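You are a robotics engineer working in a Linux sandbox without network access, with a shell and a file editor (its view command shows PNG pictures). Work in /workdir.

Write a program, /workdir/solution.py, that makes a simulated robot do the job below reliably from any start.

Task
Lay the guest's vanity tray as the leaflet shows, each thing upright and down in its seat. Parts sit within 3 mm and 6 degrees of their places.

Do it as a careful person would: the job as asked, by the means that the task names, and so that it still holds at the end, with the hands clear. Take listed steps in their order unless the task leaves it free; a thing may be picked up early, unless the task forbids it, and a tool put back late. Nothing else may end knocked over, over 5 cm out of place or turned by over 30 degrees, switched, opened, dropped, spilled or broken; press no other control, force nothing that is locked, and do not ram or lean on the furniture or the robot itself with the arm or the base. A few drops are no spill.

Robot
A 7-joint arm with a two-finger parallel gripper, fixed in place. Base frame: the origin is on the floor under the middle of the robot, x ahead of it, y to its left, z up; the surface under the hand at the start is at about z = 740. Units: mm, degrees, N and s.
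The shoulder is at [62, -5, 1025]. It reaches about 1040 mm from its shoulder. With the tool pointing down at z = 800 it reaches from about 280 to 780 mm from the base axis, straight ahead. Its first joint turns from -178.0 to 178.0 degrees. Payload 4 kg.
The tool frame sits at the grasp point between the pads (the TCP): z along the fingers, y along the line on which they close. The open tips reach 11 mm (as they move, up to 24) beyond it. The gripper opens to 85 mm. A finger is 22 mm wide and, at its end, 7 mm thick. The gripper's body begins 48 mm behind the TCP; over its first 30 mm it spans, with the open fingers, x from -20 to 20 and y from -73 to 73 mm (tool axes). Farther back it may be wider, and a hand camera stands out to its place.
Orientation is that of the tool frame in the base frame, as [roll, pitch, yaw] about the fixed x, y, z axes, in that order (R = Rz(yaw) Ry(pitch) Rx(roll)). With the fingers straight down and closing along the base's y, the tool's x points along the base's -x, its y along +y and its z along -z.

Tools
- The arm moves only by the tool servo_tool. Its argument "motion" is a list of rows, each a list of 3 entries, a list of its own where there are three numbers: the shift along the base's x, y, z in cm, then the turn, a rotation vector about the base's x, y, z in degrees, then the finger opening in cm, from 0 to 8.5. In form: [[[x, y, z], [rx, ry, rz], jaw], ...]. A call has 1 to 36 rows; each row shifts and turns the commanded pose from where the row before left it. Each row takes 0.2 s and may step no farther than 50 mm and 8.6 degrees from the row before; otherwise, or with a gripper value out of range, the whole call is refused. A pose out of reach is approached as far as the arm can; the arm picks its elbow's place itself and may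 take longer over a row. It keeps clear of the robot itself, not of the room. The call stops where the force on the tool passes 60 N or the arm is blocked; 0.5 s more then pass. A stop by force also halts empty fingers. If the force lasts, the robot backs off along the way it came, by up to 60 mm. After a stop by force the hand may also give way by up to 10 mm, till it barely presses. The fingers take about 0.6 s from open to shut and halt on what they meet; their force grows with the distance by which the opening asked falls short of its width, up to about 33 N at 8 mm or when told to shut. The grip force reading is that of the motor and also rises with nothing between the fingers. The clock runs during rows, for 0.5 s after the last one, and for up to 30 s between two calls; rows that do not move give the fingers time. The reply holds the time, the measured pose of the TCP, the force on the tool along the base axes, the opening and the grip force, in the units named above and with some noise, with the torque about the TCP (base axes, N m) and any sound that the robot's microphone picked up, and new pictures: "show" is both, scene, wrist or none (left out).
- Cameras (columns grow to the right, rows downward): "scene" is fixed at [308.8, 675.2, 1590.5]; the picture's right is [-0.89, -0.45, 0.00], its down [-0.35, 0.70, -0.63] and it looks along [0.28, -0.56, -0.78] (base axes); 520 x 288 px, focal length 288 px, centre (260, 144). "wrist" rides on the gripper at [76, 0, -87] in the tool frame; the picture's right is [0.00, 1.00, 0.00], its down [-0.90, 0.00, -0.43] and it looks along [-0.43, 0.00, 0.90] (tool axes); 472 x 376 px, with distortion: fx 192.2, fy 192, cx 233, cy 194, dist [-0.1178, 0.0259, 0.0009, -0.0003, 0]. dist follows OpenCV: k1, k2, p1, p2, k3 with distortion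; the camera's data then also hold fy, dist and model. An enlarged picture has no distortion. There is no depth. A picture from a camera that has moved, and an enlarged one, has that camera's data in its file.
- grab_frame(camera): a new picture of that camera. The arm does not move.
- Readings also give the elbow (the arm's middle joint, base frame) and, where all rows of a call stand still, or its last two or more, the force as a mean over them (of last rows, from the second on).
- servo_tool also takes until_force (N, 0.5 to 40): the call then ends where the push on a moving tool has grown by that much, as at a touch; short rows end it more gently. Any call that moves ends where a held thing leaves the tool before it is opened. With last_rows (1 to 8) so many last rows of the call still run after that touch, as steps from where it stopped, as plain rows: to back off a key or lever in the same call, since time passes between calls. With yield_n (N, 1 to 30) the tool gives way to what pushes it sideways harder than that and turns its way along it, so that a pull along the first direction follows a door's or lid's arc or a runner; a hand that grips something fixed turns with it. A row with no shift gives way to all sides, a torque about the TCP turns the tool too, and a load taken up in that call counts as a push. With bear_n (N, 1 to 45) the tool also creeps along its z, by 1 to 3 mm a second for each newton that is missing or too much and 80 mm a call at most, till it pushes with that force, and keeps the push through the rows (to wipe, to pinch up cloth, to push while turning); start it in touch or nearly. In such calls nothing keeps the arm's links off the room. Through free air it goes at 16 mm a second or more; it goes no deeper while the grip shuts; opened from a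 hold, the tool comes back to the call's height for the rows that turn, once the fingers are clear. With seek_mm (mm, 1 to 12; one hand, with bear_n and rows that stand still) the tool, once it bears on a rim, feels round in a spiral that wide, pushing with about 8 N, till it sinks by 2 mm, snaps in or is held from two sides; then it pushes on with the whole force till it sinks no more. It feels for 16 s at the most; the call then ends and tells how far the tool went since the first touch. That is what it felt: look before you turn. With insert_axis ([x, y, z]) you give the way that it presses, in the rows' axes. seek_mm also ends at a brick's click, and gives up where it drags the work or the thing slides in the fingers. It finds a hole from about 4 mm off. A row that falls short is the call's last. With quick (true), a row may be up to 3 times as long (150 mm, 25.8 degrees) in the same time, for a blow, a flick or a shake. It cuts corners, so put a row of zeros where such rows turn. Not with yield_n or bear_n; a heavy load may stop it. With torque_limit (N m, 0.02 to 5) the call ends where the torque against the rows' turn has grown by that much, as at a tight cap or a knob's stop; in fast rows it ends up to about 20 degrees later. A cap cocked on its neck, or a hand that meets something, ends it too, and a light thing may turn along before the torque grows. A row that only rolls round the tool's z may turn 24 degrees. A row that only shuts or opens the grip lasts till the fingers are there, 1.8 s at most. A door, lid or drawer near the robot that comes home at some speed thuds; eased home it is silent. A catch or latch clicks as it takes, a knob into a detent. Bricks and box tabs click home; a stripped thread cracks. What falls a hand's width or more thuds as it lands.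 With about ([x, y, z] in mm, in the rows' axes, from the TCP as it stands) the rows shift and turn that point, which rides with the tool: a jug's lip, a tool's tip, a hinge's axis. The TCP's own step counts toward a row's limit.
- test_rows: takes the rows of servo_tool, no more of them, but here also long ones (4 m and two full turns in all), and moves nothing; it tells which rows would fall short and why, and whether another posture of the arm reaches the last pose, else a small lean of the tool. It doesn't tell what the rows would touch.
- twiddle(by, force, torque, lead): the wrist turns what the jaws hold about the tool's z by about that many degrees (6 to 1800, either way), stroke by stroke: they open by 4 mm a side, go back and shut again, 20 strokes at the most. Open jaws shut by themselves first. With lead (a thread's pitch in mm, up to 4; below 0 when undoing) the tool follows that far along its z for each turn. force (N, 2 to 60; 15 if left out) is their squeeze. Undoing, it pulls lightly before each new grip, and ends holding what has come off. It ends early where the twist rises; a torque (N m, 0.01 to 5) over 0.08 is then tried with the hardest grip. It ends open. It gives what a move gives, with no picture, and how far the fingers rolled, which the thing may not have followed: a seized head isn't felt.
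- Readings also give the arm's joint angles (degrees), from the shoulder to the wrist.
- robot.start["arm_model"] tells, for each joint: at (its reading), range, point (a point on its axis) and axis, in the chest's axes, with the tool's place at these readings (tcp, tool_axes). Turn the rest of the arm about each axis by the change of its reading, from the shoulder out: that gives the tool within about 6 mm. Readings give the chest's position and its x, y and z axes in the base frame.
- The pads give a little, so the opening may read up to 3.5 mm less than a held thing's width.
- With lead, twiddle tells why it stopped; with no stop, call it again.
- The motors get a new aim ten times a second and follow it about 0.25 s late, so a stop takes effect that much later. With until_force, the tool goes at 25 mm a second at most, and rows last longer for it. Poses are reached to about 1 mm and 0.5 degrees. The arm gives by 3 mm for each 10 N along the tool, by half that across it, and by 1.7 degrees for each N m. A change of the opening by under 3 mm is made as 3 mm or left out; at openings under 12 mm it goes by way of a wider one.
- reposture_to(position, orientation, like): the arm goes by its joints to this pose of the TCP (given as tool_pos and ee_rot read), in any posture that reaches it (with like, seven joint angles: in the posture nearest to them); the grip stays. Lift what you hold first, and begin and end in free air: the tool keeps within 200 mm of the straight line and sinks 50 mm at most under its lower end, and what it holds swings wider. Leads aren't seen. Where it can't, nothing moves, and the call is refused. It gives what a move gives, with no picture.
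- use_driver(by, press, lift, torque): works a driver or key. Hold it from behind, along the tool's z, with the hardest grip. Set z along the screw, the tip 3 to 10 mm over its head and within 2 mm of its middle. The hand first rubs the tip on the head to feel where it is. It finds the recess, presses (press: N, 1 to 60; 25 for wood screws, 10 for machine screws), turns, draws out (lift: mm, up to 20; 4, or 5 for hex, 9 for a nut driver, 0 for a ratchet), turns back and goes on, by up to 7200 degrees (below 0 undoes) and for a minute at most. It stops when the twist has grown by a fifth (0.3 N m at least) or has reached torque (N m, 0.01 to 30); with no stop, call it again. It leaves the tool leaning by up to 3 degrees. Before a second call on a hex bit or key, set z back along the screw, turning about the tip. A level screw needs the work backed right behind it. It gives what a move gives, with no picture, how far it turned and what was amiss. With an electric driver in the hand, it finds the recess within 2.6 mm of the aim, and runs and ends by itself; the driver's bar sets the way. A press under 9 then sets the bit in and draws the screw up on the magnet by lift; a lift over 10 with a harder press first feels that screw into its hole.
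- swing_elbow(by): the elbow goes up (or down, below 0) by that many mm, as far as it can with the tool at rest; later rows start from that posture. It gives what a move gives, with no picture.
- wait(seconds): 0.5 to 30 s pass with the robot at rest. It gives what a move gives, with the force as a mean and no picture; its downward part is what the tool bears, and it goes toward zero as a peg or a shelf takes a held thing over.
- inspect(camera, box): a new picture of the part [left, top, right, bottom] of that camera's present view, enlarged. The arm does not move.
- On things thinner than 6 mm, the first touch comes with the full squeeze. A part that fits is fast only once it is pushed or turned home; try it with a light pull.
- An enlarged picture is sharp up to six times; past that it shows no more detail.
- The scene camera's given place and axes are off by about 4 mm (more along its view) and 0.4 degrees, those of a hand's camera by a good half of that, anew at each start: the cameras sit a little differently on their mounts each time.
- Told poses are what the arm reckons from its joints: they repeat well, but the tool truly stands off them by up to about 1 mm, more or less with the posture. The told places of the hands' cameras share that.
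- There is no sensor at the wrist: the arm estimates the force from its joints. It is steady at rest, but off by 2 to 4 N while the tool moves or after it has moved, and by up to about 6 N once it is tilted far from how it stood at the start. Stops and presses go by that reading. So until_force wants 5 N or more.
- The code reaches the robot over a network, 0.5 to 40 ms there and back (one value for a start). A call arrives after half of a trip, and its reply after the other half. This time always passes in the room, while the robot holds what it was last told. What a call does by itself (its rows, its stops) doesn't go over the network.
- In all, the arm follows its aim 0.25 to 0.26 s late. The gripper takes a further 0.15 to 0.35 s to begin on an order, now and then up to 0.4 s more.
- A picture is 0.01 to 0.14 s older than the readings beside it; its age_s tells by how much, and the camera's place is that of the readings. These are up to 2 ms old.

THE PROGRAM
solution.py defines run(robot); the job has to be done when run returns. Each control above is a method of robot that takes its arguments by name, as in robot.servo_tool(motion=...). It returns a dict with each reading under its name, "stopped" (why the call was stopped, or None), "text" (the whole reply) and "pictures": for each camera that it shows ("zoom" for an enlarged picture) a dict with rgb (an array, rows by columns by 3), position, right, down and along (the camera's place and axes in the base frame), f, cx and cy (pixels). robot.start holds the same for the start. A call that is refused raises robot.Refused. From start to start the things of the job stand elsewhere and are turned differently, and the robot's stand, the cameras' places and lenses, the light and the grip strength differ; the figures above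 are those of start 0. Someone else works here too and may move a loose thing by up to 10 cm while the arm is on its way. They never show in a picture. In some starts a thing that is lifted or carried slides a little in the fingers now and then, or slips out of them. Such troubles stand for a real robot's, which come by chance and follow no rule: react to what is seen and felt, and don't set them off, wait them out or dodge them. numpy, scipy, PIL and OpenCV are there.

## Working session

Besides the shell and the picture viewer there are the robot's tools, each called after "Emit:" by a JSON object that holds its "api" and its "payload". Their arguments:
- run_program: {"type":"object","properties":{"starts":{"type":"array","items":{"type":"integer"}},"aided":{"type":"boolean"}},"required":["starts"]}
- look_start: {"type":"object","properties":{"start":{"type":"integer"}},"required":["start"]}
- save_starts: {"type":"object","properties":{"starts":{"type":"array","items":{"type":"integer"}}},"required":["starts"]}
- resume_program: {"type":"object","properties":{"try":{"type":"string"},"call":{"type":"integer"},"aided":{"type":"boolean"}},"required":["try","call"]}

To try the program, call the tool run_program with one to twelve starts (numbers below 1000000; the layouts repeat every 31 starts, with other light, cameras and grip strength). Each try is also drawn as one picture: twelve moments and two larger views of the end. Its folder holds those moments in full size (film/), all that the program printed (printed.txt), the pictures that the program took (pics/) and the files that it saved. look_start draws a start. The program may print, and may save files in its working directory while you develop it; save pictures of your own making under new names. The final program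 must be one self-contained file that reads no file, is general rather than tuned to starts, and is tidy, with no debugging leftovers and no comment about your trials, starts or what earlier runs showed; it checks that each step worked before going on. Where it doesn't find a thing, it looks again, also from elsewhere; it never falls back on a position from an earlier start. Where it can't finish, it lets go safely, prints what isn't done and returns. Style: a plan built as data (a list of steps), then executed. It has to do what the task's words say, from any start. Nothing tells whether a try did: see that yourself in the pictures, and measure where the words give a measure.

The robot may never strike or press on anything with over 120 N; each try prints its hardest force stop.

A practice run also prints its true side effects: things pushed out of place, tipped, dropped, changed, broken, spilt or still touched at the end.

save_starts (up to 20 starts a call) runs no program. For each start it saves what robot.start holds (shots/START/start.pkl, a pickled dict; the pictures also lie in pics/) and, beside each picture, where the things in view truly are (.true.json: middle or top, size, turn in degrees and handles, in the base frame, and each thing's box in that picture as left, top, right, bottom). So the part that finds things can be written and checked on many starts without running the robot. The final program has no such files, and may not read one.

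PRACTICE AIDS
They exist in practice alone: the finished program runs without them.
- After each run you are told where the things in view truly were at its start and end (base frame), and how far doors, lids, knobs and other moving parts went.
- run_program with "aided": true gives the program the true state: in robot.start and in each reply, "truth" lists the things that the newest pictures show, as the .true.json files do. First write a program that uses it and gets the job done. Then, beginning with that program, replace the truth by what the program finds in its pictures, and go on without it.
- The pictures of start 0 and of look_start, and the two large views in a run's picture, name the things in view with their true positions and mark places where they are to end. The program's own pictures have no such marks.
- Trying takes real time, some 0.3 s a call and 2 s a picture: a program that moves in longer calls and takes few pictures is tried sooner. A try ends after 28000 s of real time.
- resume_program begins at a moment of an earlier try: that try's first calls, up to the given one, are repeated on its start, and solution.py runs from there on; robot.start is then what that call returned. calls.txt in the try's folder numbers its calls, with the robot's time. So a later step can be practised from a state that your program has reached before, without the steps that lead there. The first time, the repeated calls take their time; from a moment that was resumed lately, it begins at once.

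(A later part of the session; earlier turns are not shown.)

```bash
cd /workdir; cat dev/m3_vision.py
```

```text
# ---------------------------------------------------------------- seeing

# Log brightness, log red/green and log green/blue relative to the table top: mean and Cholesky factor.
COLOURS = {
    "table": ((0, 0, 0), (0.15, 0, 0.013, -0.003, 0.001, 0.017)),
    "slate": ((-0.63, -0.1, -0.18), (0.2, 0, 0.016, -0.001, 0.005, 0.02)),
    "wood": ((-0.3, 0.1, 0.19), (0.27, -0.021, 0.023, -0.039, 0.038, 0.037)),
    "brown": ((-0.92, 0.19, 0.08), (0.389, -0.021, 0.067, -0.048, 0.076, 0.033)),
    "teal": ((-1.1, -0.82, -0.17), (0.376, 0.201, 0.196, 0.001, 0.003, 0.03)),
    "yellow": ((0.05, -0.01, 0.09), (0.232, -0.002, 0.016, -0.007, 0.007, 0.023)),
    "pink": ((-0.49, 0.26, -0.2), (0.249, -0.006, 0.053, 0.001, -0.011, 0.032)),
    "pale": ((-0.25, -0.06, -0.1), (0.33, 0.001, 0.016, -0.006, 0.008, 0.021)),
    "paper": ((0.24, -0.055, -0.118), (0.11, 0, 0.016, 0, 0.005, 0.018)),
    "black": ((-1.6, -0.05, -0.07), (0.25, 0, 0.03, 0, 0, 0.05)),
}


def colour_densities(tones):
    densities = []
    for mean, factor in COLOURS.values():
        lower = np.zeros((3, 3))
        lower[np.tril_indices(3)] = factor
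        square = np.sum(((tones - np.float32(mean)) @ np.linalg.inv(lower).T.astype(np.float32)) ** 2, -1)
        densities.append((1 + square / 5) ** -4 / np.float32(np.linalg.det(lower)))
    return np.stack(densities, -1)


def hidden_from(eye, points, things):
    """Which points are behind things, given as {name: pose}."""
    hidden = np.zeros(len(points), bool)
    for name, place in things.items():
        back = inverse(place)
        for solid in THINGS[name].solids:
            hidden |= solid.hides(carry(back, eye), carry(back, points), 1.2)
    return hidden


class Camera:
    """What has been learnt about a camera: how it is off its told place, and its tint."""

    def __init__(self, name, first):
        self.name, self.lens = name, first
        self.offset = np.eye(4)
        self.tint = None


class Picture:
    """An undistorted picture, with the hand's pose and opening when it was taken."""

    def __init__(self, camera, data, hand, opening):
        self.camera, self.rgb, self.hand, self.opening = camera, data["rgb"], hand, opening
        axes = np.stack([data["right"], data["down"], data["along"]], 1)
        self.told = pose(data["position"], Rotation.from_matrix(axes).as_matrix())
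        self.f, self.centre = data["f"], np.array([data["cx"], data["cy"]]) - 0.5
        self.size = np.array(self.rgb.shape[1::-1], float)

    @property
    def eye(self):
        return self.told @ self.camera.offset

    def project(self, points):
        p = carry(inverse(self.eye), points)
        return self.centre + self.f * p[..., :2] / np.maximum(p[..., 2:], 1.0)

    def on_level(self, pixels, z):
        """Where the rays of these pixels come down to height z."""
        flat_rays = (np.asarray(pixels, float) - self.centre) / self.f
        rays = np.concatenate([flat_rays, np.ones_like(flat_rays[..., :1])], -1) @ self.eye[:3, :3].T
        return self.eye[:3, 3] + rays * (z - self.eye[2, 3]) / np.minimum(rays[..., 2:], -1e-3)

    def inside(self, pixels, border=0):
        return np.all((pixels >= border) & (pixels <= self.size - 1 - border), -1)

    def scale(self, point):
        """Pixels to the millimetre at this point."""
        return self.f / max(carry(inverse(self.eye), point)[2], 1.0)

    def hidden(self, points, others):
        """Which points are behind the hand or behind other things."""
        eye, back = self.eye[:3, 3], inverse(self.hand)
        fingers = [solid.hides(carry(back, eye), carry(back, points), 1.2) for solid in hand_solids(self.opening)]
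        return hidden_from(eye, points, others) | np.any(fingers, 0)

    def outlines(self, solids, place):
        return [cv2.convexHull(self.project(carry(place, solid.hull)).astype(np.float32))[:, 0] for solid in solids]

    def cover(self, solids, place):
        mask = np.zeros(self.rgb.shape[:2], np.uint8)
        for outline in self.outlines(solids, place):
            cv2.fillConvexPoly(mask, np.round(np.clip(outline, -5000, 5000)).astype(np.int32), 1)
        return mask > 0

    @cached_property
    def slopes(self):
        """The picture's slopes along its columns and rows, in units of its grain."""
        smooth = cv2.GaussianBlur(self.rgb.astype(np.float32), (0, 0), 0.8)
        slopes = [cv2.Sobel(smooth, cv2.CV_32F, *d, scale=1 / 8) for d in ((1, 0), (0, 1))]
        grain = max(float(np.median(np.linalg.norm(slopes[0], axis=2))), 0.8)
        return [slope / grain for slope in slopes]

    @cached_property
    def colours(self):
        """For each pixel, the odds of each colour."""
        logs = np.log(cv2.GaussianBlur(self.rgb.astype(np.float32), (0, 0), 0.8) + 8)
        tones = np.stack([logs.mean(2), logs[..., 0] - logs[..., 1], logs[..., 1] - logs[..., 2]], -1)
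        if self.camera.tint is None:
            self.camera.tint = self.table_tint(tones)
        some = tones[::8, ::8].reshape(-1, 3)
        zeros = [np.float32([level, *self.camera.tint]) for level in np.arange(4.5, 6.3, 0.08)]
        zero = max(zeros, key=lambda z: np.log(colour_densities(some - z).sum(-1) + 30).sum())
        densities = colour_densities(tones - zero)
        return densities / (densities.sum(-1, keepdims=True) + 0.3)

    def table_tint(self, tones):
        """The hue of the commonest bright tone within the arm's reach ahead."""
        rows, columns = np.mgrid[0:tones.shape[0]:5, 0:tones.shape[1]:5]
        ground = self.on_level(np.stack([columns, rows], -1), TABLE_Z)
        tones = tones[rows, columns][(ground[..., 0] > 420) & (np.hypot(ground[..., 0], ground[..., 1]) < 950)]
        tones = tones[tones[:, 0] > np.percentile(tones[:, 0], 45)]
        near = np.exp(-np.sum(((tones[::10, None] - tones) / [0.25, 0.025, 0.04]) ** 2, 2))
        weight = near[near.sum(1).argmax()]
        return (weight @ tones / weight.sum())[1:]

    def odds(self, colour):
        return self.colours[..., list(COLOURS).index(colour)]

    def votes(self, name):
        """For each pixel, how much its colour speaks for (above 0) or against this thing."""
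        return self.colours @ np.float32([THINGS[name].colours.get(colour, -1) for colour in COLOURS])

    def ridges(self, pixels, normals, reach, count):
        """The strongest edges across each pixel's normal: their offsets and strengths from 0 to 1."""
        steps = np.arange(-reach - 1, reach + 1.1, 0.5 if reach < 12 else 1.0)
        along = normals[:, ::-1] * [1, -1]
        gx = gy = 0
        for side in (-2, 0, 2):
            grid = ((pixels + side * along)[:, None] + steps[:, None] * normals[:, None]).astype(np.float32)
            gx = gx + cv2.remap(self.slopes[0], grid, None, cv2.INTER_LINEAR) / 3
            gy = gy + cv2.remap(self.slopes[1], grid, None, cv2.INTER_LINEAR) / 3
        nx, ny = normals[:, 0, None, None], normals[:, 1, None, None]
        across, askew = np.linalg.norm(gx * nx + gy * ny, axis=2), np.linalg.norm(gx * ny - gy * nx, axis=2)
        before, here, after = across[:, :-2], across[:, 1:-1], across[:, 2:]
        strength = np.maximum(here - 1.5 * askew[:, 1:-1] - 1, 0) * (here >= before) * (here > after)
        offset = steps[1:-1] + (steps[1] - steps[0]) / 2 * (before - after) / np.minimum(before - 2 * here + after, -1e-6)
        best = np.argsort(-strength, axis=1)[:, :count]
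        strength = np.take_along_axis(strength, best, 1)
        return np.take_along_axis(offset, best, 1) * (strength > 0), strength / (strength + 3)

    def edges(self, name, place, others):
        """The thing's visible edge points: in space, in the picture, and their normals there."""
        thing = THINGS[name]
        eye = carry(inverse(place), self.eye[:3, 3])
        step = np.clip(thing.radius / 25, 1.5, 4)
        points, tangents, probes = map(np.vstack, zip(*(solid.edges(eye, step) for solid in thing.solids)))
        probes = probes + 0.35 * unit(eye - probes)
        seen = ~np.any([solid.hides(eye, probes, -0.45 * solid.rounding) for solid in thing.solids], 0)
        points, tangents = carry(place, points[seen]), tangents[seen] @ place[:3, :3].T
        pixels = self.project(points)
        run = self.project(points + tangents) - pixels
        seen = self.inside(pixels, 5) & ~self.hidden(points + 2 * unit(self.eye[:3, 3] - points), others)
        seen &= np.linalg.norm(run, axis=1) > 0.25 * self.scale(place[:3, 3])
        return points[seen], pixels[seen], unit(run[seen])[:, ::-1] * [1, -1]


@dataclass
class Fit:
    """A measured pose, the share of the visible edges that bear it out, and how closely they do."""
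    pose: np.ndarray
    quality: float = 0.0
    score: float = 0.0


def fit_edges(pictures, name, guess, spread, others, frame=None):
    """Moves a thing from `guess` till its edges meet those of the pictures.

    `spread` tells how far the guess may be off: along x, y, z and about them, in `frame` if one is given.
    """
    spread = np.array(spread, float)
    if frame is None:
        frame = pose(carry(guess, THINGS[name].middle))
    others = {other: place for other, place in others.items() if other != name}
    random = np.random.default_rng(0)

    def moved(u):
        return frame @ pose(u[:3] * spread[:3], turn(*(u[3:] * spread[3:]))) @ inverse(frame) @ guess

    u = np.zeros(6)
    for scatter, starts in ((1.0, 160), (0.3, 50), (0.0, 1), (0.0, 1)):
        slopes, offsets, strengths = [], [], []
        for picture in pictures:
            points, pixels, normals = picture.edges(name, moved(u), others)
            if len(points) < 8:
                continue
            if starts > 1 and len(points) > 260:
                points, pixels, normals = (a[np.linspace(0, len(a) - 1, 260).astype(int)] for a in (points, pixels, normals))
            local = carry(inverse(moved(u)), points)
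            slope = np.stack([np.sum((picture.project(carry(moved(u + 0.01 * e), local)) - pixels) * normals, 1) * 100
                              for e in np.eye(6)], 1)
            reach = min(2.5 * scatter * np.linalg.norm(slope, axis=1).max(), 90) + 4
            offset, strength = picture.ridges(pixels, normals, round(reach), 10 if starts > 1 else 3)
            slopes.append(slope)
            offsets.append(np.pad(offset, ((0, 0), (0, 10 - offset.shape[1]))))
            strengths.append(np.pad(strength, ((0, 0), (0, 10 - offset.shape[1]))))
        if not slopes:
            return Fit(guess)
        slope, offset, strength = (np.vstack(a).astype(np.float32) for a in (slopes, offsets, strengths))
        change = scatter * random.normal(size=(starts, 6)) * (np.arange(starts) > 0)[:, None]
        widest = max(0.3 * scatter * np.median(np.linalg.norm(slope, axis=1)), 1.3)
        for width in np.geomspace(widest, 1.0 if starts > 1 else 0.8, 8 if starts > 1 else 5):
            shift = (change @ slope.T).astype(np.float32)
            pull = strength * np.exp(-0.5 * ((offset - shift[..., None]) / np.float32(width)) ** 2)
            weight = pull.max(2)
            target = offset[np.arange(len(offset)), pull.argmax(2)]
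            weighted = weight[..., None] * slope * (100 / len(slope) / width ** 2)
            normal = weighted.transpose(0, 2, 1) @ slope + np.eye(6)
            change = np.linalg.solve(normal, (np.sum(weighted * target[..., None], 1) - u)[..., None])[..., 0]
        best = np.argmax(weight.mean(1) - 0.004 * np.sum((u + change) ** 2, 1))
        u = u + change[best]
    enough = min(len(slope) / 40, 1.0)
    return Fit(moved(u), enough * float(np.mean(weight[best] > 0.2)), enough * float(np.mean(weight[best])))


def colour_match(picture, name, place, others):
    """How well the colours at a pose suit the thing, from -1 to 1; None if too little of it shows."""
    whole = picture.cover(THINGS[name].solids, place)
    free = whole & ~picture.cover(hand_solids(picture.opening), picture.hand)
    distance = np.linalg.norm(carry(place, THINGS[name].middle) - picture.eye[:3, 3])
    for other, spot in others.items():
        nearer = np.linalg.norm(carry(spot, THINGS[other].middle) - picture.eye[:3, 3]) < distance + 15
        if other not in (name, TRAY) and (nearer or name == TRAY):
            free &= ~picture.cover(THINGS[other].solids, spot)
    if free.sum() < max(0.3 * whole.sum(), 30) or not picture.inside(picture.project(carry(place, THINGS[name].middle)), 3):
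        return None
    return float(picture.votes(name)[free].mean())


def match_outlines(picture, name, votes, seed, attitudes):
    """Slides the thing's outline, in each attitude, over the votes round a seed; gives (score, pose) pairs."""
    thing = THINGS[name]
    scale = picture.scale(seed)
    shrink = min(1.0, (50 if thing.radius > 80 else 24) / (thing.radius * scale))
    half = int(2.3 * thing.radius * scale * shrink) + 3
    origin = picture.project(seed) - half / shrink
    patch = cv2.warpAffine(cv2.blur(votes, (int(1 / shrink),) * 2), np.c_[np.eye(2) / shrink, origin], (2 * half + 1,) * 2,
                           flags=cv2.INTER_LINEAR | cv2.WARP_INVERSE_MAP)
    found = []
    for axes in attitudes:
        place = thing.resting(seed[0], seed[1], TABLE_Z + (0 if name == TRAY else 4), axes)
        outlines = [(outline - origin) * shrink for outline in picture.outlines(thing.solids, place)]
        corner = np.floor(np.vstack(outlines).min(0)) - 4
        size = (np.ceil(np.vstack(outlines).max(0)) - corner + 5).astype(int)
        if size.max() >= len(patch):
            continue
        inner = np.zeros(size[::-1], np.uint8)
        for outline in outlines:
            cv2.fillConvexPoly(inner, np.round((outline - corner) * 16).astype(np.int32), 1, shift=4)
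        band = cv2.dilate(inner, np.ones((7, 7))) - inner
        score = (cv2.matchTemplate(patch, inner.astype(np.float32), cv2.TM_CCORR) / inner.sum()
                 - cv2.matchTemplate(np.maximum(patch, 0), band.astype(np.float32), cv2.TM_CCORR) / band.sum())
        _, top, _, where = cv2.minMaxLoc(score)
        middle = carry(place, thing.middle)
        there = picture.on_level(picture.project(middle) + (where - corner) / shrink, middle[2])
        found.append((top, shifted(place, there - middle)))
    return sorted(found, key=lambda pair: -pair[0])


def attitudes_of(name, fallen):
    """The axes in which a thing is looked for."""
    thing = THINGS[name]
    if name == LEAFLET:
        return [turn(0, 0, yaw) @ turn(-29.5, 0, 0) for yaw in range(-150, -29, 6)]
    upright = np.arange(0, 90 if name == TRAY else max(thing.period, 1), 5 if thing.radius > 80 else 12)
    attitudes = [turn(0, 0, yaw) for yaw in upright]
    for way in thing.ways if fallen else ():
        span = 1 if thing.period == 0 and way[0] == 180 else 360
        attitudes += [turn(0, 0, yaw) @ turn(*way) for yaw in np.arange(0, span, 6 if thing.radius > 80 else 15)]
    return attitudes


def spot(picture, name, others, allowed, fallen=False):
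    """Looks for a thing all over a picture; gives (merit, pose) pairs, the best first."""
    thing = THINGS[name]
    others = {other: place for other, place in others.items() if other != name}
    masked = picture.cover(hand_solids(picture.opening), picture.hand)
    for other, place in others.items():
        if other != TRAY:
            masked |= picture.cover(THINGS[other].solids, place)
    votes = np.where(masked, np.float32(-0.1), picture.votes(name))
    level = TABLE_Z + thing.height / 2
    blur = min(thing.radius / 4, 12 if name in (TRAY, LEAFLET) else 7) * picture.scale(picture.on_level(picture.size / 2, level))
    heat = cv2.GaussianBlur(sum(picture.odds(c) for c, vote in thing.colours.items() if vote >= 1) * ~masked, (0, 0), blur)
    rows, columns = np.mgrid[0:heat.shape[0]:3, 0:heat.shape[1]:3]
    ground = picture.on_level(np.stack([columns, rows], -1), level)
    heat = heat[rows, columns] * allowed(ground)
    rough = []
    while heat.max() > 0.12 and len(rough) < 18:
        seed = ground[np.unravel_index(heat.argmax(), heat.shape)]
        heat[np.linalg.norm(ground - seed, axis=-1) < 0.9 * thing.radius] = 0
        rough += match_outlines(picture, name, votes, seed, attitudes_of(name, fallen))[:3]
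    found = []
    for score, place in sorted(rough, key=lambda pair: -pair[0])[:5 if fallen else 2]:
        if score < 0.05:
            break
        score, place = (match_outlines(picture, name, votes, carry(place, thing.middle), [place[:3, :3]]) or [(score, place)])[0]
        if not allowed(carry(place, thing.middle)):
            continue
        wide = 8 if name in (TRAY, LEAFLET) else 3
        spread = (wide, wide, 2, 0, 0, 4 if thing.period or tilt_of(place) > 10 else 0)
        variants = {TRAY: [flat(0, 0, 0, yaw) for yaw in (0, 90, 180, 270)],
                    LEAFLET: [flat(x, 0, 0) for x in range(-120, 121, 20)]}
        for variant in variants.get(name, [np.eye(4)]):
            fit = fit_edges([picture], name, place @ variant, spread, others)
            found.append((min(score, 1.0) + fit.quality, fit.pose))
    return sorted(found, key=lambda pair: -pair[0])


def table_outline(picture):
    """The table top's outline in the base frame."""
    top = cv2.morphologyEx((picture.odds("table") > 0.6).astype(np.uint8), cv2.MORPH_OPEN, np.ones((5, 5)))
    rows, columns = np.nonzero(top)
    ground = picture.on_level(np.stack([columns, rows], 1), TABLE_Z)[:, :2]
    return cv2.convexHull(ground[np.linalg.norm(ground, axis=1) < 1100].astype(np.float32))[:, 0]


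def within(outline, points, margin=0.0):
    """Which points lie over a convex outline, by at least the margin."""
    sides = unit(np.roll(outline, -1, 0) - outline)
    inward = sides[:, ::-1] * [-1, 1]
    return np.all(points[..., :2] @ inward.T - np.sum(outline * inward, 1) > margin, -1)


def calibrate(pictures, tray, others):
    """Finds how the hand's camera sits on its mount from views of the tray; gives the tray's pose."""
    camera = pictures[0].camera
    for spread in ((4, 4, 3, 0.5, 0.5, 1.5), (1, 1, 1, 0.3, 0.3, 0.5)):
        sights = []
        for picture in pictures:
            fit = fit_edges([picture], TRAY, tray, spread, others)
            if fit.quality < 0.45:
                raise Mishap("the tray does not show where it was")
            points = picture.edges(TRAY, fit.pose, others)[0][::10]
            sights.append((picture, carry(inverse(fit.pose), points), picture.project(points)))

        def misfit(u):
            camera.offset = pose(u[:3], turn(*u[3:6]))
            place = flat(u[6], u[7], TABLE_Z + u[8], u[9])
            errors = [(picture.project(carry(place, points)) - pixels).ravel() / np.sqrt(len(points))
                      for picture, points, pixels in sights]
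            return np.concatenate(errors + [0.3 * u[:3] / 3, 0.3 * u[3:6] / 0.3, [0.3 * u[8] / 0.5]])

        solution = least_squares(misfit, [0, 0, 0, 0, 0, 0, *tray[:2, 3], 0, yaw_of(tray)]).x
        if np.linalg.norm(misfit(solution)) > 6:
            camera.offset = np.eye(4)
            raise Mishap("the views of the tray disagree")
        tray = flat(solution[6], solution[7], TABLE_Z, solution[9])
    return tray
```

```bash
cd /workdir; cat dev/m4_arm.py dev/m5_job.py
```

```text
# ---------------------------------------------------------------- moving

SHOULDER = np.array([60.0, 0.0, 1025.0])
UPPER_ARM, FOREARM, HAND_LENGTH = 420.8, 314.3, 309.5


def tool_axes(heading, lean=0.0):
    """Fingers down with the camera toward the heading, and leaning to point that way."""
    return turn(0, 0, heading) @ turn(0, -lean, 0) @ np.diag([1.0, -1.0, -1.0])


def bearing(hand):
    return np.degrees(np.arctan2(hand[1, 3], hand[0, 3] - SHOULDER[0]))


def twist(hand):
    """How far the last joint is turned at this pose, roughly."""
    x, y = hand[:3, 0], hand[:3, 1]
    return wrap(np.degrees(np.arctan2(x[1] + y[0], x[0] - y[1])) - bearing(hand))


def in_reach(hand):
    wrist = hand[:3, 3] - HAND_LENGTH * hand[:3, 2] - SHOULDER
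    span = np.linalg.norm(wrist)
    if not 330 < span < 712 or np.hypot(wrist[0], wrist[1]) < 170 or abs(twist(hand)) > 140:
        return False
    dip = np.arccos((span ** 2 + FOREARM ** 2 - UPPER_ARM ** 2) / (2 * span * FOREARM))
    forearm = np.cos(dip) * unit(wrist) - np.sin(dip) * unit(UP - wrist * wrist[2] / span ** 2)
    return forearm @ hand[:3, 2] > np.cos(np.radians(108))


class Arm:
    def __init__(self, robot):
        self.robot = robot
        self.jaw = 85.0
        self.read(robot.start)
        self.aim = self.hand

    def read(self, reply):
        self.hand = pose(reply["tool_pos"], Rotation.from_euler("xyz", reply["ee_rot"], degrees=True).as_matrix())
        self.opening, self.last_joint = reply["opening"], reply["joint angles"][-1]
        return reply["stopped"]

    def send(self, poses, **options):
        """Commands the hand through poses; tells why it was stopped, if it was."""
        rows = [[((b - a)[:3, 3] / 10).tolist(), rotvec(b[:3, :3] @ a[:3, :3].T).tolist(), self.jaw / 10]
                for a, b in zip([self.aim] + poses, poses)]
        for first in range(0, len(rows), 36):
            stopped = self.read(self.robot.servo_tool(motion=rows[first:first + 36], **options))
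            if stopped:
                break
        # Rows count from the commanded pose, which the hand meets only to a millimetre.
        self.aim = self.hand if stopped or self.miss(poses[-1]) > 2.5 else self.way(poses[-1], self.hand)[0](0.25)
        return stopped

    def way(self, start, goal):
        """A straight way as a function of the share gone, and the turn on it; it never winds the last joint up."""
        wound = twist(start) if abs(twist(start)) < 150 else self.last_joint + wrap(twist(start) - self.last_joint)
        swing = twist(goal) + bearing(goal) - wound - bearing(start)
        rest = rotvec(turn(0, 0, -swing) @ goal[:3, :3] @ start[:3, :3].T)

        def at(share):
            return pose(start[:3, 3] + share * (goal - start)[:3, 3],
                        turn(0, 0, share * swing) @ turn(*(share * rest)) @ start[:3, :3])
        return at, abs(swing) + np.linalg.norm(rest)

    def glide(self, goal, stride=40.0, **options):
        """Moves straight to a pose with a soft start and end, by `stride` mm a row at most."""
        at, angle = self.way(self.aim, goal)
        need = max(np.linalg.norm((goal - self.aim)[:3, 3]) / stride, angle / 7.5)
        paces = [1.0]
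        while sum(paces) / max(paces) < need or (len(paces) < 3 and need > 0.3):
            count = len(paces) + 1
            paces = [min(i + 1, count - i, 3) for i in range(count)]
        return self.send([at(share) for share in np.cumsum(paces) / sum(paces)], **options)

    def miss(self, goal):
        return max(np.linalg.norm((goal - self.hand)[:3, 3]), np.linalg.norm(rotvec(goal[:3, :3] @ self.hand[:3, :3].T)))

    def go(self, goal, stride=40.0, within_mm=2.0, **options):
        """Moves to a pose, and checks that it got there."""
        for _ in range(3):
            stopped = self.glide(goal, stride, **options)
            if stopped:
                raise Mishap(f"the arm was stopped: {stopped}")
            if self.miss(goal) < within_mm:
                return
        if self.miss(goal) > 3:
            raise Mishap("the arm does not get where it should")

    def rise_to(self, z, stride=25.0):
        if self.hand[2, 3] < z - 2:
            self.go(shifted(self.aim, (z - self.aim[2, 3]) * UP), stride, within_mm=3)

    def grip(self, opening):
        self.jaw = float(np.clip(opening, 0, 85))
        self.send([self.aim])


# ---------------------------------------------------------------- the job

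TRAVEL_Z = 905.0        # the empty hand clears everything on the table at this height
SURVEY = [(520, azimuth) for azimuth in (-20, 10, 40)]
WIDER_SURVEY = [(600, -35), (600, 55), (400, 55), (400, 10), (400, -35)]
WIDE_BOX = [63, 40, 403, 310]
FLOORS = {"table": TABLE_Z, "slate": TABLE_Z + 4, "wood": TABLE_Z + 6}
FOUND = 1.2             # the merit from which a thing counts as spotted


def grip_on(step, heading, lean):
    """The hand's pose in the part's frame."""
    axes = tool_axes(heading, lean)
    back = min((THINGS[step.part].height - step.tips) / 2, 15)
    height = step.tips + 11 * abs(axes[2, 0]) - back * axes[2, 2]
    return pose(height * UP - (tip_reach(step.width) - back) * axes[:, 2], axes)


@dataclass
class Grasp:
    """How a part is to be taken, and how the hand is to stand when it is put in."""
    grip: np.ndarray
    opening: float
    heading: float


class Job:
    def __init__(self, robot):
        self.robot, self.arm = robot, Arm(robot)
        self.scene, self.wrist = (Camera(name, robot.start["pictures"][name]) for name in ("scene", "wrist"))
        self.mount = inverse(self.arm.hand) @ self.picture_of(self.wrist, self.wrist.lens).told
        self.places = {}
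        self.table = None
        self.held = None

    # -------- looking

    def picture_of(self, camera, data):
        return Picture(camera, data, self.arm.hand, self.arm.opening)

    def zoom(self, camera, box):
        return self.picture_of(camera, self.robot.inspect(camera=camera.name, box=box)["pictures"]["zoom"])

    def look_at(self, points, margin=30.0):
        """A picture from the hand that takes in these points."""
        lens, local = self.wrist.lens, carry(inverse(self.arm.hand @ self.mount), points)
        depth = np.maximum(local[:, 2:], 30)
        pixels = np.vstack([[lens["cx"], lens["cy"]] + lens["f"] * (local[:, :2] + m) / depth for m in (-margin, margin)])
        size = np.array(lens["rgb"].shape[1::-1])
        half = size * np.clip((np.ptp(pixels, axis=0) / size).max(), 0.36, 0.74) / 2
        middle = np.clip((pixels.min(0) + pixels.max(0)) / 2, half + 20, size - half - 20)
        return self.zoom(self.wrist, [int(v) for v in (*(middle - half), *(middle + half))])

    def look_at_thing(self, name, margin=30.0):
        return self.look_at(carry(self.places[name], THINGS[name].hull), margin)

    def on_table(self, points):
        return within(self.table, points, 8)

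    def spot_all(self, pictures, names, fallen=False):
        """Finds things in pictures, the surest first, so that no two take the same place."""
        def best(name):
            found = [pair for picture in pictures for pair in spot(picture, name, self.places, self.on_table, fallen)]
            return max(found, key=lambda pair: pair[0], default=(0.0, None))

        first = {name: best(name) for name in names}
        for name in sorted(first, key=lambda name: -first[name][0]):
            merit, place = first[name]
            if merit > FOUND and any(np.linalg.norm((place - other)[:2, 3]) < 50 for other in self.places.values()):
                merit, place = best(name)
            if merit > FOUND:
                self.places[name] = place

    def survey(self):
        """Finds the table, the leaflet, the tray and the parts."""
        picture = self.picture_of(self.scene, self.scene.lens)
        self.table = table_outline(picture)
        self.spot_all([picture], [LEAFLET])
        self.find([TRAY] + [step.part for step in PLAN])
        self.check_camera()

    def view_from(self, radius, azimuth):
        self.arm.rise_to(TRAVEL_Z)
        self.arm.go(pose(turn(0, 0, azimuth) @ [radius, 0, 1020], tool_axes(azimuth, 20)), 45, within_mm=10)
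        return self.zoom(self.wrist, WIDE_BOX)

    def find(self, names):
        """Looks for things from above, and from elsewhere for those that do not show."""
        for name in names:
            self.places.pop(name, None)
        pictures = [self.view_from(*view) for view in SURVEY]
        self.spot_all(pictures, names)
        for view in WIDER_SURVEY:
            missing = [name for name in names if name not in self.places]
            if missing:
                self.spot_all([self.view_from(*view)], missing)

    def check_camera(self):
        """Views the tray from three sides to learn how the hand's camera sits."""
        pictures = []
        for heading in (80, 0, -80):
            axes = tool_axes(heading)
            eye = self.places[TRAY][:3, 3] - 265 * axes @ self.mount[:3, 2]
            self.arm.go(pose(eye - axes @ self.mount[:3, 3], axes), within_mm=10)
            pictures.append(self.look_at_thing(TRAY, 15))
        self.places[TRAY] = calibrate(pictures, self.places[TRAY], self.places)

    def floor_under(self, picture, name):
        """The height of what a thing stands on, told by the colour round its foot."""
        place = self.places[name]
        ring = carry(place, Solid.ring(np.add(THINGS[name].solids[0].outline, 5), 3)[0])
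        pixels = picture.project(ring[~picture.hidden(ring, self.places)])
        columns, rows = np.round(pixels[picture.inside(pixels)]).astype(int).T
        odds = {colour: picture.odds(colour)[rows, columns].sum() for colour in FLOORS}
        odds["slate"] *= 2
        return FLOORS[max(odds, key=odds.get)] if max(odds.values()) > 3 else place[2, 3]

    def measure(self, picture, name, spread):
        """Measures a standing thing near its known place; tells whether it is there."""
        turned = min(spread, 0.5 * spread * 100 / THINGS[name].radius) if THINGS[name].period else 0
        fit = fit_edges([picture], name, self.places[name], (spread, spread, 0.2, 0, 0, turned), self.places)
        match = colour_match(picture, name, fit.pose, self.places)
        there = fit.quality > (0.45 if match is None or match > 0.15 else 0.7)
        if there:
            self.places[name] = fit.pose
        return there

    def sight(self, name, spread):
        """Looks at a standing part again, and follows it if it has been moved."""
        picture = self.look_at_thing(name)
        if not self.measure(picture, name, spread):
            del self.places[name]
            picture = self.zoom(self.wrist, WIDE_BOX)
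            self.spot_all([picture], [name])
            if name not in self.places:
                raise Mishap(f"the {name} is gone from its place")
        lift = self.floor_under(picture, name) - self.places[name][2, 3]
        if abs(lift) > 0.5:
            self.places[name] = shifted(self.places[name], lift * UP)
            self.measure(picture, name, 3)

    # -------- planning

    def room(self, points, but=()):
        """How far points are from the known things and the table."""
        gap = points[:, 2] - TABLE_Z - 4
        for name, place in self.places.items():
            local = carry(inverse(place), points)
            if name not in but and np.linalg.norm(local - THINGS[name].middle, axis=1).min() < THINGS[name].radius + 60:
                for solid in THINGS[name].solids:
                    gap = np.minimum(gap, solid.distance(local) - (20 if name == LEAFLET else 0))
        return gap

    def crowding(self, hand, opening, but):
        """The cost of bringing the hand straight down to a pose."""
        if not in_reach(hand) or not in_reach(shifted(hand, (TRAVEL_Z - hand[2, 3]) * UP)):
            return np.inf
        points, margins = hand_points(opening)
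        points = carry(hand, points)
        gap = min((self.room(points + rise * UP, but) - margins).min() for rise in (0, 15, 35, 60))
        return max(6 - gap, 0) + 20 * max(-gap, 0) + max(abs(twist(hand)) - 100, 0) / 10

    def seat_of(self, step, yaw=0.0):
        return self.places[step.base] @ flat(*step.seat, yaw)

    def choose_grasp(self, step):
        """The grasp with the most room at both ends, the least lean and the best view of the seat."""
        thing, place = THINGS[step.part], self.places[step.part]
        headings = (step.across - 90, step.across + 90) if thing.period else range(0, 360, 15)
        foot = carry(self.seat_of(step), Solid.ring(thing.solids[0].outline, 8)[0] + (step.depth + 1) * UP)
        options = []
        for lean in (0, 5, 10, 15, 20, 25, 30, -10, -20):
            takes, puts = [], []
            for heading in headings:
                grip = grip_on(step, heading, lean)
                for extra in (24, 12):
                    opening = min(step.width + extra, 85)
                    cost = self.crowding(place @ grip, opening, [step.part]) + (24 - extra) / 5
                    takes.append((cost + abs(twist(place @ grip)) / 60, heading, opening))
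                hand = self.seat_of(step) @ grip
                hidden = hidden_from((hand @ self.mount)[:3, 3], foot, {
                    name: p for name, p in self.places.items() if name not in (step.part, step.base)})
                cost = self.crowding(hand, step.width + 8, [step.part, step.base]) + 15 * hidden.mean()
                puts.append((cost + abs(twist(hand)) / 60, heading))
            (take_cost, heading, opening), (put_cost, put_heading) = min(takes), min(puts)
            options.append((take_cost + put_cost + abs(lean) / 3, Grasp(grip_on(step, heading, lean), opening, put_heading - heading)))
        cost, grasp = min(options, key=lambda pair: pair[0])
        if cost > 80:
            raise Mishap(f"there is no room to take the {step.part}")
        return grasp

    # -------- handling

    def take(self, step):
        """Goes to a part, looking again on the way down, and grips it."""
        arm, name = self.arm, step.part
        for _ in range(4):
            grasp, planned = self.choose_grasp(step), self.places[name]
            hand = planned @ grasp.grip
            arm.rise_to(TRAVEL_Z)
            arm.jaw = grasp.opening
            for rise in (TRAVEL_Z - hand[2, 3], THINGS[name].height - step.tips + 8):
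                arm.go(shifted(self.places[name] @ grasp.grip, rise * UP))
                self.sight(name, 5)
                change = inverse(planned) @ self.places[name]
                if np.linalg.norm(change[:3, 3]) > 14 or abs(yaw_of(change)) > 12:
                    break
            else:
                break
        else:
            raise Mishap(f"the {name} does not stay in its place")
        hand = self.places[name] @ grasp.grip
        if arm.miss(shifted(hand, rise * UP)) > 2.5:
            arm.go(shifted(hand, rise * UP), 10)
        arm.go(hand, 5, until_force=8)
        arm.grip(step.width - 10)
        if not -4.5 < arm.opening - step.width < 2.5:
            raise Mishap(f"the fingers did not close on the {name}")
        self.held = inverse(arm.hand) @ self.places.pop(name)
        return grasp

    def carry_over(self, step, goal):
        """Carries the held part to above a pose of the hand, no higher than it must."""
        arm = self.arm
        points = np.vstack([carry(self.held, THINGS[step.part].hull), hand_points(step.width)[0]])
        for z in np.arange(max(arm.hand[2, 3] + 25, goal[2, 3] + step.depth + 10), 1000, 8):
            start, end = (shifted(p, (z - p[2, 3]) * UP) for p in (arm.hand, goal))
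            at = arm.way(start, end)[0]
            if all(self.room(carry(at(share), points)).min() > 16 for share in np.linspace(0, 1, 40)):
                break
        arm.go(start, 15)
        arm.go(end, 28)

    def measure_held(self, picture, step):
        """Measures how the part sits in the fingers."""
        guess = self.arm.hand @ self.held
        spreads = ((1.5, 0.6, 1.5, 0.5, 1.5, 0.5), (5, 1, 7, 1, 10, 1))
        if step.width < 10:
            spreads = ((0.7, 0.6, 0, 0.3, 0, 0.5), (5, 0.6, 0, 0.3, 0, 0.5))
        fits = [fit_edges([picture], step.part, guess, spread, self.places, self.arm.hand) for spread in spreads]
        fit = fits[1] if fits[1].quality > fits[0].quality + 0.04 else fits[0]
        if fit.quality < 0.4:
            raise Mishap(f"the {step.part} does not show in the fingers")
        self.held = inverse(self.arm.hand) @ fit.pose
        return fit.pose

    def hand_for_seat(self, step):
        """The hand's pose that puts the held part upright into its seat, with the least turn from here."""
        seat, part = self.seat_of(step), self.arm.hand @ self.held
        yaw = yaw_of(inverse(seat) @ part)
        period = THINGS[step.part].period
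        return seat @ flat(0, 0, 0, np.round(yaw / period) * period if period else yaw) @ inverse(self.held)

    def aim(self, step):
        """Measures the held part and its seat in one picture."""
        hull = THINGS[step.part].hull
        picture = self.look_at(np.vstack([carry(self.arm.hand @ self.held, hull), carry(self.seat_of(step), hull)]), 35)
        self.places[step.part] = self.measure_held(picture, step)
        there = self.measure(picture, step.base, 2)
        del self.places[step.part]
        if not there:
            raise Mishap(f"the {step.base} is gone from its place")
        return self.hand_for_seat(step)

    def put(self, step, grasp):
        """Brings the held part over its seat, lines it up and lowers it till it is down."""
        arm = self.arm
        self.carry_over(step, self.seat_of(step, grasp.heading) @ inverse(self.held))
        goal = self.aim(step)
        for force in (8, 12, 20):
            for _ in range(3):
                arm.go(shifted(goal, (step.depth + 4) * UP), 12)
                goal = self.aim(step)
                if arm.miss(shifted(goal, (arm.hand - goal)[2, 3] * UP)) < 1.2:
                    break
            arm.glide(shifted(goal, -2.5 * UP), 2.5, until_force=force)
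            short = (arm.hand - goal)[2, 3]
            if short < max(step.depth - step.tips, 0) + 2.5:
                return
        raise Mishap(f"the {step.part} does not go into its seat")

    def let_go(self, step):
        arm = self.arm
        self.places[step.part], self.held = arm.hand @ self.held, None
        arm.grip(step.width + 8)
        arm.go(shifted(arm.aim, (THINGS[step.part].height - step.tips + 15) * UP), 12)
        arm.jaw = 85.0

    def seated(self, pictures, step):
        """Whether the pictures show the part upright and down in its seat."""
        name = step.part
        self.measure(pictures[0], step.base, 1.5)
        seat = self.seat_of(step)
        fit = fit_edges(pictures, name, seat, (2, 2, 3, 2, 2, 2 if THINGS[name].period else 0), self.places)
        off = inverse(seat) @ fit.pose
        return fit.quality > 0.45 and np.hypot(off[0, 3], off[1, 3]) < 2.8 and off[2, 3] < 3 and tilt_of(off) < 5

    def lay(self, step):
        self.put(step, self.take(step))
        self.let_go(step)
        self.arm.rise_to(TRAVEL_Z)
        pictures = [self.look_at_thing(step.part, 50)]
        self.arm.go(pose(self.arm.aim[:3, 3], turn(0, 0, -70 * np.sign(twist(self.arm.aim))) @ self.arm.aim[:3, :3]))
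        pictures.append(self.look_at_thing(step.part, 50))
        if not self.seated(pictures, step):
            raise Mishap(f"the {step.part} is not down in its seat")


def run(robot):
    job = Job(robot)
    job.survey()
    for step in PLAN:
        try:
            job.lay(step)
        except Mishap as mishap:
            print("MISHAP", mishap)
            if job.held is not None:
                job.let_go(step)
            job.arm.grip(85)
            job.arm.rise_to(TRAVEL_Z)
```

```bash
cd /workdir; cat dev/hooks.py dev/lib.py dev/show.py ev.sh dev/t_held.py
```

```text
# ======== development hooks
import pickle as _pk, time as _tm
_LOG = []; _F = open('dbg.txt', 'w'); _ST = {'t': 0, 'truth': {}, 'n': 0, 'job': None}
def _p(*a):
    print(*a, file=_F); _F.flush()
def _r(v, n=1): return np.round(np.asarray(v, float), n).tolist()
def _ps(p): return f"{_r(p[:3,3])} yaw {yaw_of(p):.1f} tilt {tilt_of(p):.1f}"
def _truth(r):
    for t in r.get('truth') or []:
        n = t['name']; o = _ST['truth'].get(n)
        if o and (np.abs(np.subtract(o['centre'], t['centre'])).max() > 1.5 or abs(o['tilt'] - t['tilt']) > 1):
            _p('      TRUTH' if _ST['job'] is not None and _ST['job'].held is not None and n not in _ST['job'].places else '      MOVED', n, t['centre'], 'yaw', t['yaw'], 'tilt', t['tilt'], t['foot_top_z'], 'was', o['centre'])
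        _ST['truth'][n] = t
        if 'hand' in _ST and n in THINGS and np.linalg.norm(np.subtract(t['centre'], _ST['hand'][:3, 3])) < 45 and _ST['job'].held is not None:
            c = carry(inverse(_ST['hand']), t['centre']); o = _ST.get('inhand')
            if o is not None and o[0] == n and np.linalg.norm(c - o[1]) > 1.8: _p('      SLID', n, _r(c - o[1]), 'tilt', t['tilt'], 'was', o[2])
            _ST['inhand'] = (n, c, t['tilt'])
class _Rob:
    def __init__(s, r): s.r = r; s.start = r.start; s.Refused = r.Refused; _truth(r.start)
    def __getattr__(s, k):
        def f(**kw):
            r = getattr(s.r, k)(**kw); _ST['n'] += 1
            if 'tool_pos' in r:
                m = kw.get('motion'); _ST['hand'] = pose(r['tool_pos'], Rotation.from_euler('xyz', r['ee_rot'], degrees=True).as_matrix())
                _p(f"  #{_ST['n']} t={r['t']:.1f} {k}", len(m) if m else '', {a: b for a, b in kw.items() if a != 'motion'} or '', _r(r['tool_pos']), _r(r['ee_rot']), 'F', _r(r['force']), 'op', r['opening'], 'j7', r['joint angles'][-1], (r['stopped'] or '')[:75], r.get('sound') or '')
                if r['stopped'] and 'as much as was asked' not in r['stopped']: _p('      STOP', r['stopped'])
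                if set(r) - _ST.setdefault('keys', set(r)): _p('      KEYS', {a: r[a] for a in set(r) - _ST['keys'] - {'mean force'} if 'stopped' not in a})
            else:
                _p(f"  #{_ST['n']} {k}", kw, 'pic', len(_LOG))
                j = _ST['job']; a = j.arm
                _LOG.append(dict(pic=list(r['pictures'].values())[0], cam=kw['camera'], hand=a.hand, opening=a.opening, truth=r.get('truth'), places=dict(j.places), held=j.held, offset=j.wrist.offset, tint=j.wrist.tint, fits=[], n=_ST['n']))
            _truth(r)
            return r
        return f
_fit0 = fit_edges
def fit_edges(pictures, name, guess, spread, others, frame=None):
    f = _fit0(pictures, name, guess, spread, others, frame)
    if not _ST.get('quiet'):
        d = inverse(guess) @ f.pose
        _p(f"      fit {name} {_r(spread)} q={f.quality:.2f} {_ps(f.pose)} moved {_r((f.pose-guess)[:3,3])} {_r(rotvec(d[:3,:3]))}")
        for v in _LOG[::-1]:
            if v['pic']['rgb'] is pictures[0].rgb:
                v['fits'].append((name, f.pose, f.quality, guess, tuple(spread), dict(others), frame)); break
    return f
_spot0 = spot
def spot(picture, name, *a, **k):
    _ST['quiet'] = 1; r = _spot0(picture, name, *a, **k); _ST['quiet'] = 0
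    if r and r[0][0] > 0.9: _p(f"      spot {name} {r[0][0]:.2f} {_ps(r[0][1])}")
    return r
def _wrap(name):
    f = getattr(Job, name)
    def g(self, *a, **k):
        _ST['job'] = self
        _p(name, *[x.part if isinstance(x, Step) else x for x in a if isinstance(x, (Step, str)) or isinstance(x, list) and x and isinstance(x[0], str)])
        try: r = f(self, *a, **k)
        except Mishap as m:
            if not getattr(m, 'seen', 0): _p('MISHAP', name, m); m.seen = 1
            raise
        if isinstance(r, (bool, np.bool_)): _p('   ->', name, r)
        if isinstance(r, Grasp): _p('   -> lean', round(np.degrees(np.arccos(-r.grip[2, 2]))), 'opening', r.opening) if name == 'choose_grasp' else 0
        return r
    setattr(Job, name, g)
for _n in ('survey', 'find', 'check_camera', 'choose_grasp', 'take', 'put', 'let_go', 'seated', 'lay', 'stand_up', 'recover', 'review', 'put_down'):
    if hasattr(Job, _n): _wrap(_n)
_run0 = run
def run(robot):
    t = _tm.process_time()
    try: _run0(_Rob(robot))
    finally:
        _p('END cpu', round(_tm.process_time() - t, 1))
        for v in _LOG:
            v['pic'] = dict(v['pic']); v['pic']['rgb'] = cv2.imencode('.png', v['pic']['rgb'])[1]
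        _pk.dump(_LOG, open('log.pkl', 'wb'))
import glob,pickle,time
for _f in ('m0_head','m1_geo','m2_things','m3_vision','m4_arm','m5_job'):
    exec(compile(open(f'/workdir/dev/{_f}.py').read(),f'/workdir/dev/{_f}.py','exec'))
def draw(pic,items,others={},k=2):
    im=cv2.resize(pic.rgb[:,:,::-1],None,fx=k,fy=k,interpolation=cv2.INTER_CUBIC)
    for n,p in items:
        P,uv,nn=pic.edges(n,p,{a:b for a,b in others.items() if a!=n})
        if len(P)==0: continue
        o,s=pic.ridges(uv,nn,4,3); ok=(s*np.exp(-.5*(o/.8)**2)).max(1)>.2
        for a,g in zip(uv,ok): cv2.circle(im,tuple(np.round((a+.5)*k-.5).astype(int)),1 if k>1 else 0,(0,255,0) if g else (0,0,255),-1)
    return im
def grid(ims,cols,out):
    h=max(i.shape[0] for i in ims); w=max(i.shape[1] for i in ims); M=np.zeros((h*((len(ims)+cols-1)//cols),w*cols,3),np.uint8)
    for k,i in enumerate(ims): M[k//cols*h:k//cols*h+i.shape[0],k%cols*w:k%cols*w+i.shape[1]]=i
    cv2.imwrite('/workdir/v/'+out,M)
def load6(f):
    L=pickle.load(open(f,'rb')); T={t['name']:t for v in L for t in v['truth']}
    cams={'scene':Camera('scene',L[0]['pic']),'wrist':Camera('wrist',L[1]['pic'])}
    P=[(v['tag'],Picture(cams[v['cam']],v['pic'],pose(v['p'],v['R']),v['opening'])) for v in L]
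    return P,{n:flat(*t['centre'][:2],t['foot_top_z'][0],t['yaw']) for n,t in T.items()}

def loadrun(d):
    L=pickle.load(open(f'/workdir/runs/{d}/log.pkl','rb')); P=[]
    for v in L:
        v['pic']['rgb']=cv2.imdecode(v['pic']['rgb'],1)
        c=Camera(v['cam'],v['pic'])
        if v['cam']=='wrist': c.offset=v['offset']; c.tint=v['tint']
        v['P']=Picture(c,v['pic'],v['hand'],v['opening'])
        v['T']={t['name']:t for t in v['truth'] or []}
    return L
from lib import *
import sys
# show.py k cols run:idx,idx ...   (r: raw)
k=float(sys.argv[1]); ims=[]
for a in sys.argv[3:]:
  run_,idx=a.split(':'); L=loadrun(run_)
  for i in idx.split(','):
    raw=i.endswith('r'); v=L[int(i.rstrip('r'))]; best={}
    for f in v['fits']:
        if f[0] not in best or f[2]>best[f[0]][2]+.04: best[f[0]]=f
    oth=dict(v['places']); oth.update({n:f[1] for n,f in best.items()})
    im=draw(v['P'],[] if raw else [(n,f[1]) for n,f in best.items()],oth,k=k)
    cv2.putText(im,run_[4:]+':'+i,(5,22),0,.7,(255,255,255),2); ims.append(im)
grid(ims,int(sys.argv[2]),'a.png')
for d in /workdir/runs/$1*; do echo "== $(basename $d)"; grep -h -e MOVED -e SLID -e STOP -e MISHAP -e 'KEYS {.[a-z]' $d/dbg.txt | cut -c1-200 | head -${2:-14}; done
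from lib import *
import sys,os
np.set_printoptions(suppress=True,precision=1,linewidth=220,sign=' ',floatmode='fixed')
R={}
for d in sorted(glob.glob('/workdir/runs/'+sys.argv[1]+'*')):
    d=os.path.basename(d); L=loadrun(d); last=None
    for i,v in enumerate(L):
        if v['held'] is None or not v['fits']: last=None; continue
        n=v['fits'][0][0]
        if last is not None: continue
        last=1; p=v['P']; g=p.hand@v['held']; out=[]
        for sp in ((1.2,.6,.6,0,0,.3),(3,.6,6,0,0,.3),(5,1,7,1,10,1)):
            f=fit_edges([p],n,g,sp,v['places'],p.hand); h=inverse(p.hand)
            dd=(h@f.pose-v['held'])@np.r_[THINGS[n].middle,1]
            out.append('%.2f/%.2f %s %s'%(f.quality,f.score,dd[:3],rotvec((h@f.pose)[:3,:3]@v['held'][:3,:3].T)[1:2]))
        R.setdefault(n,[]).append('%-8s'%d[9:]+' | '.join(out))
for n in R: print(n); print('\n'.join(R[n]))
```

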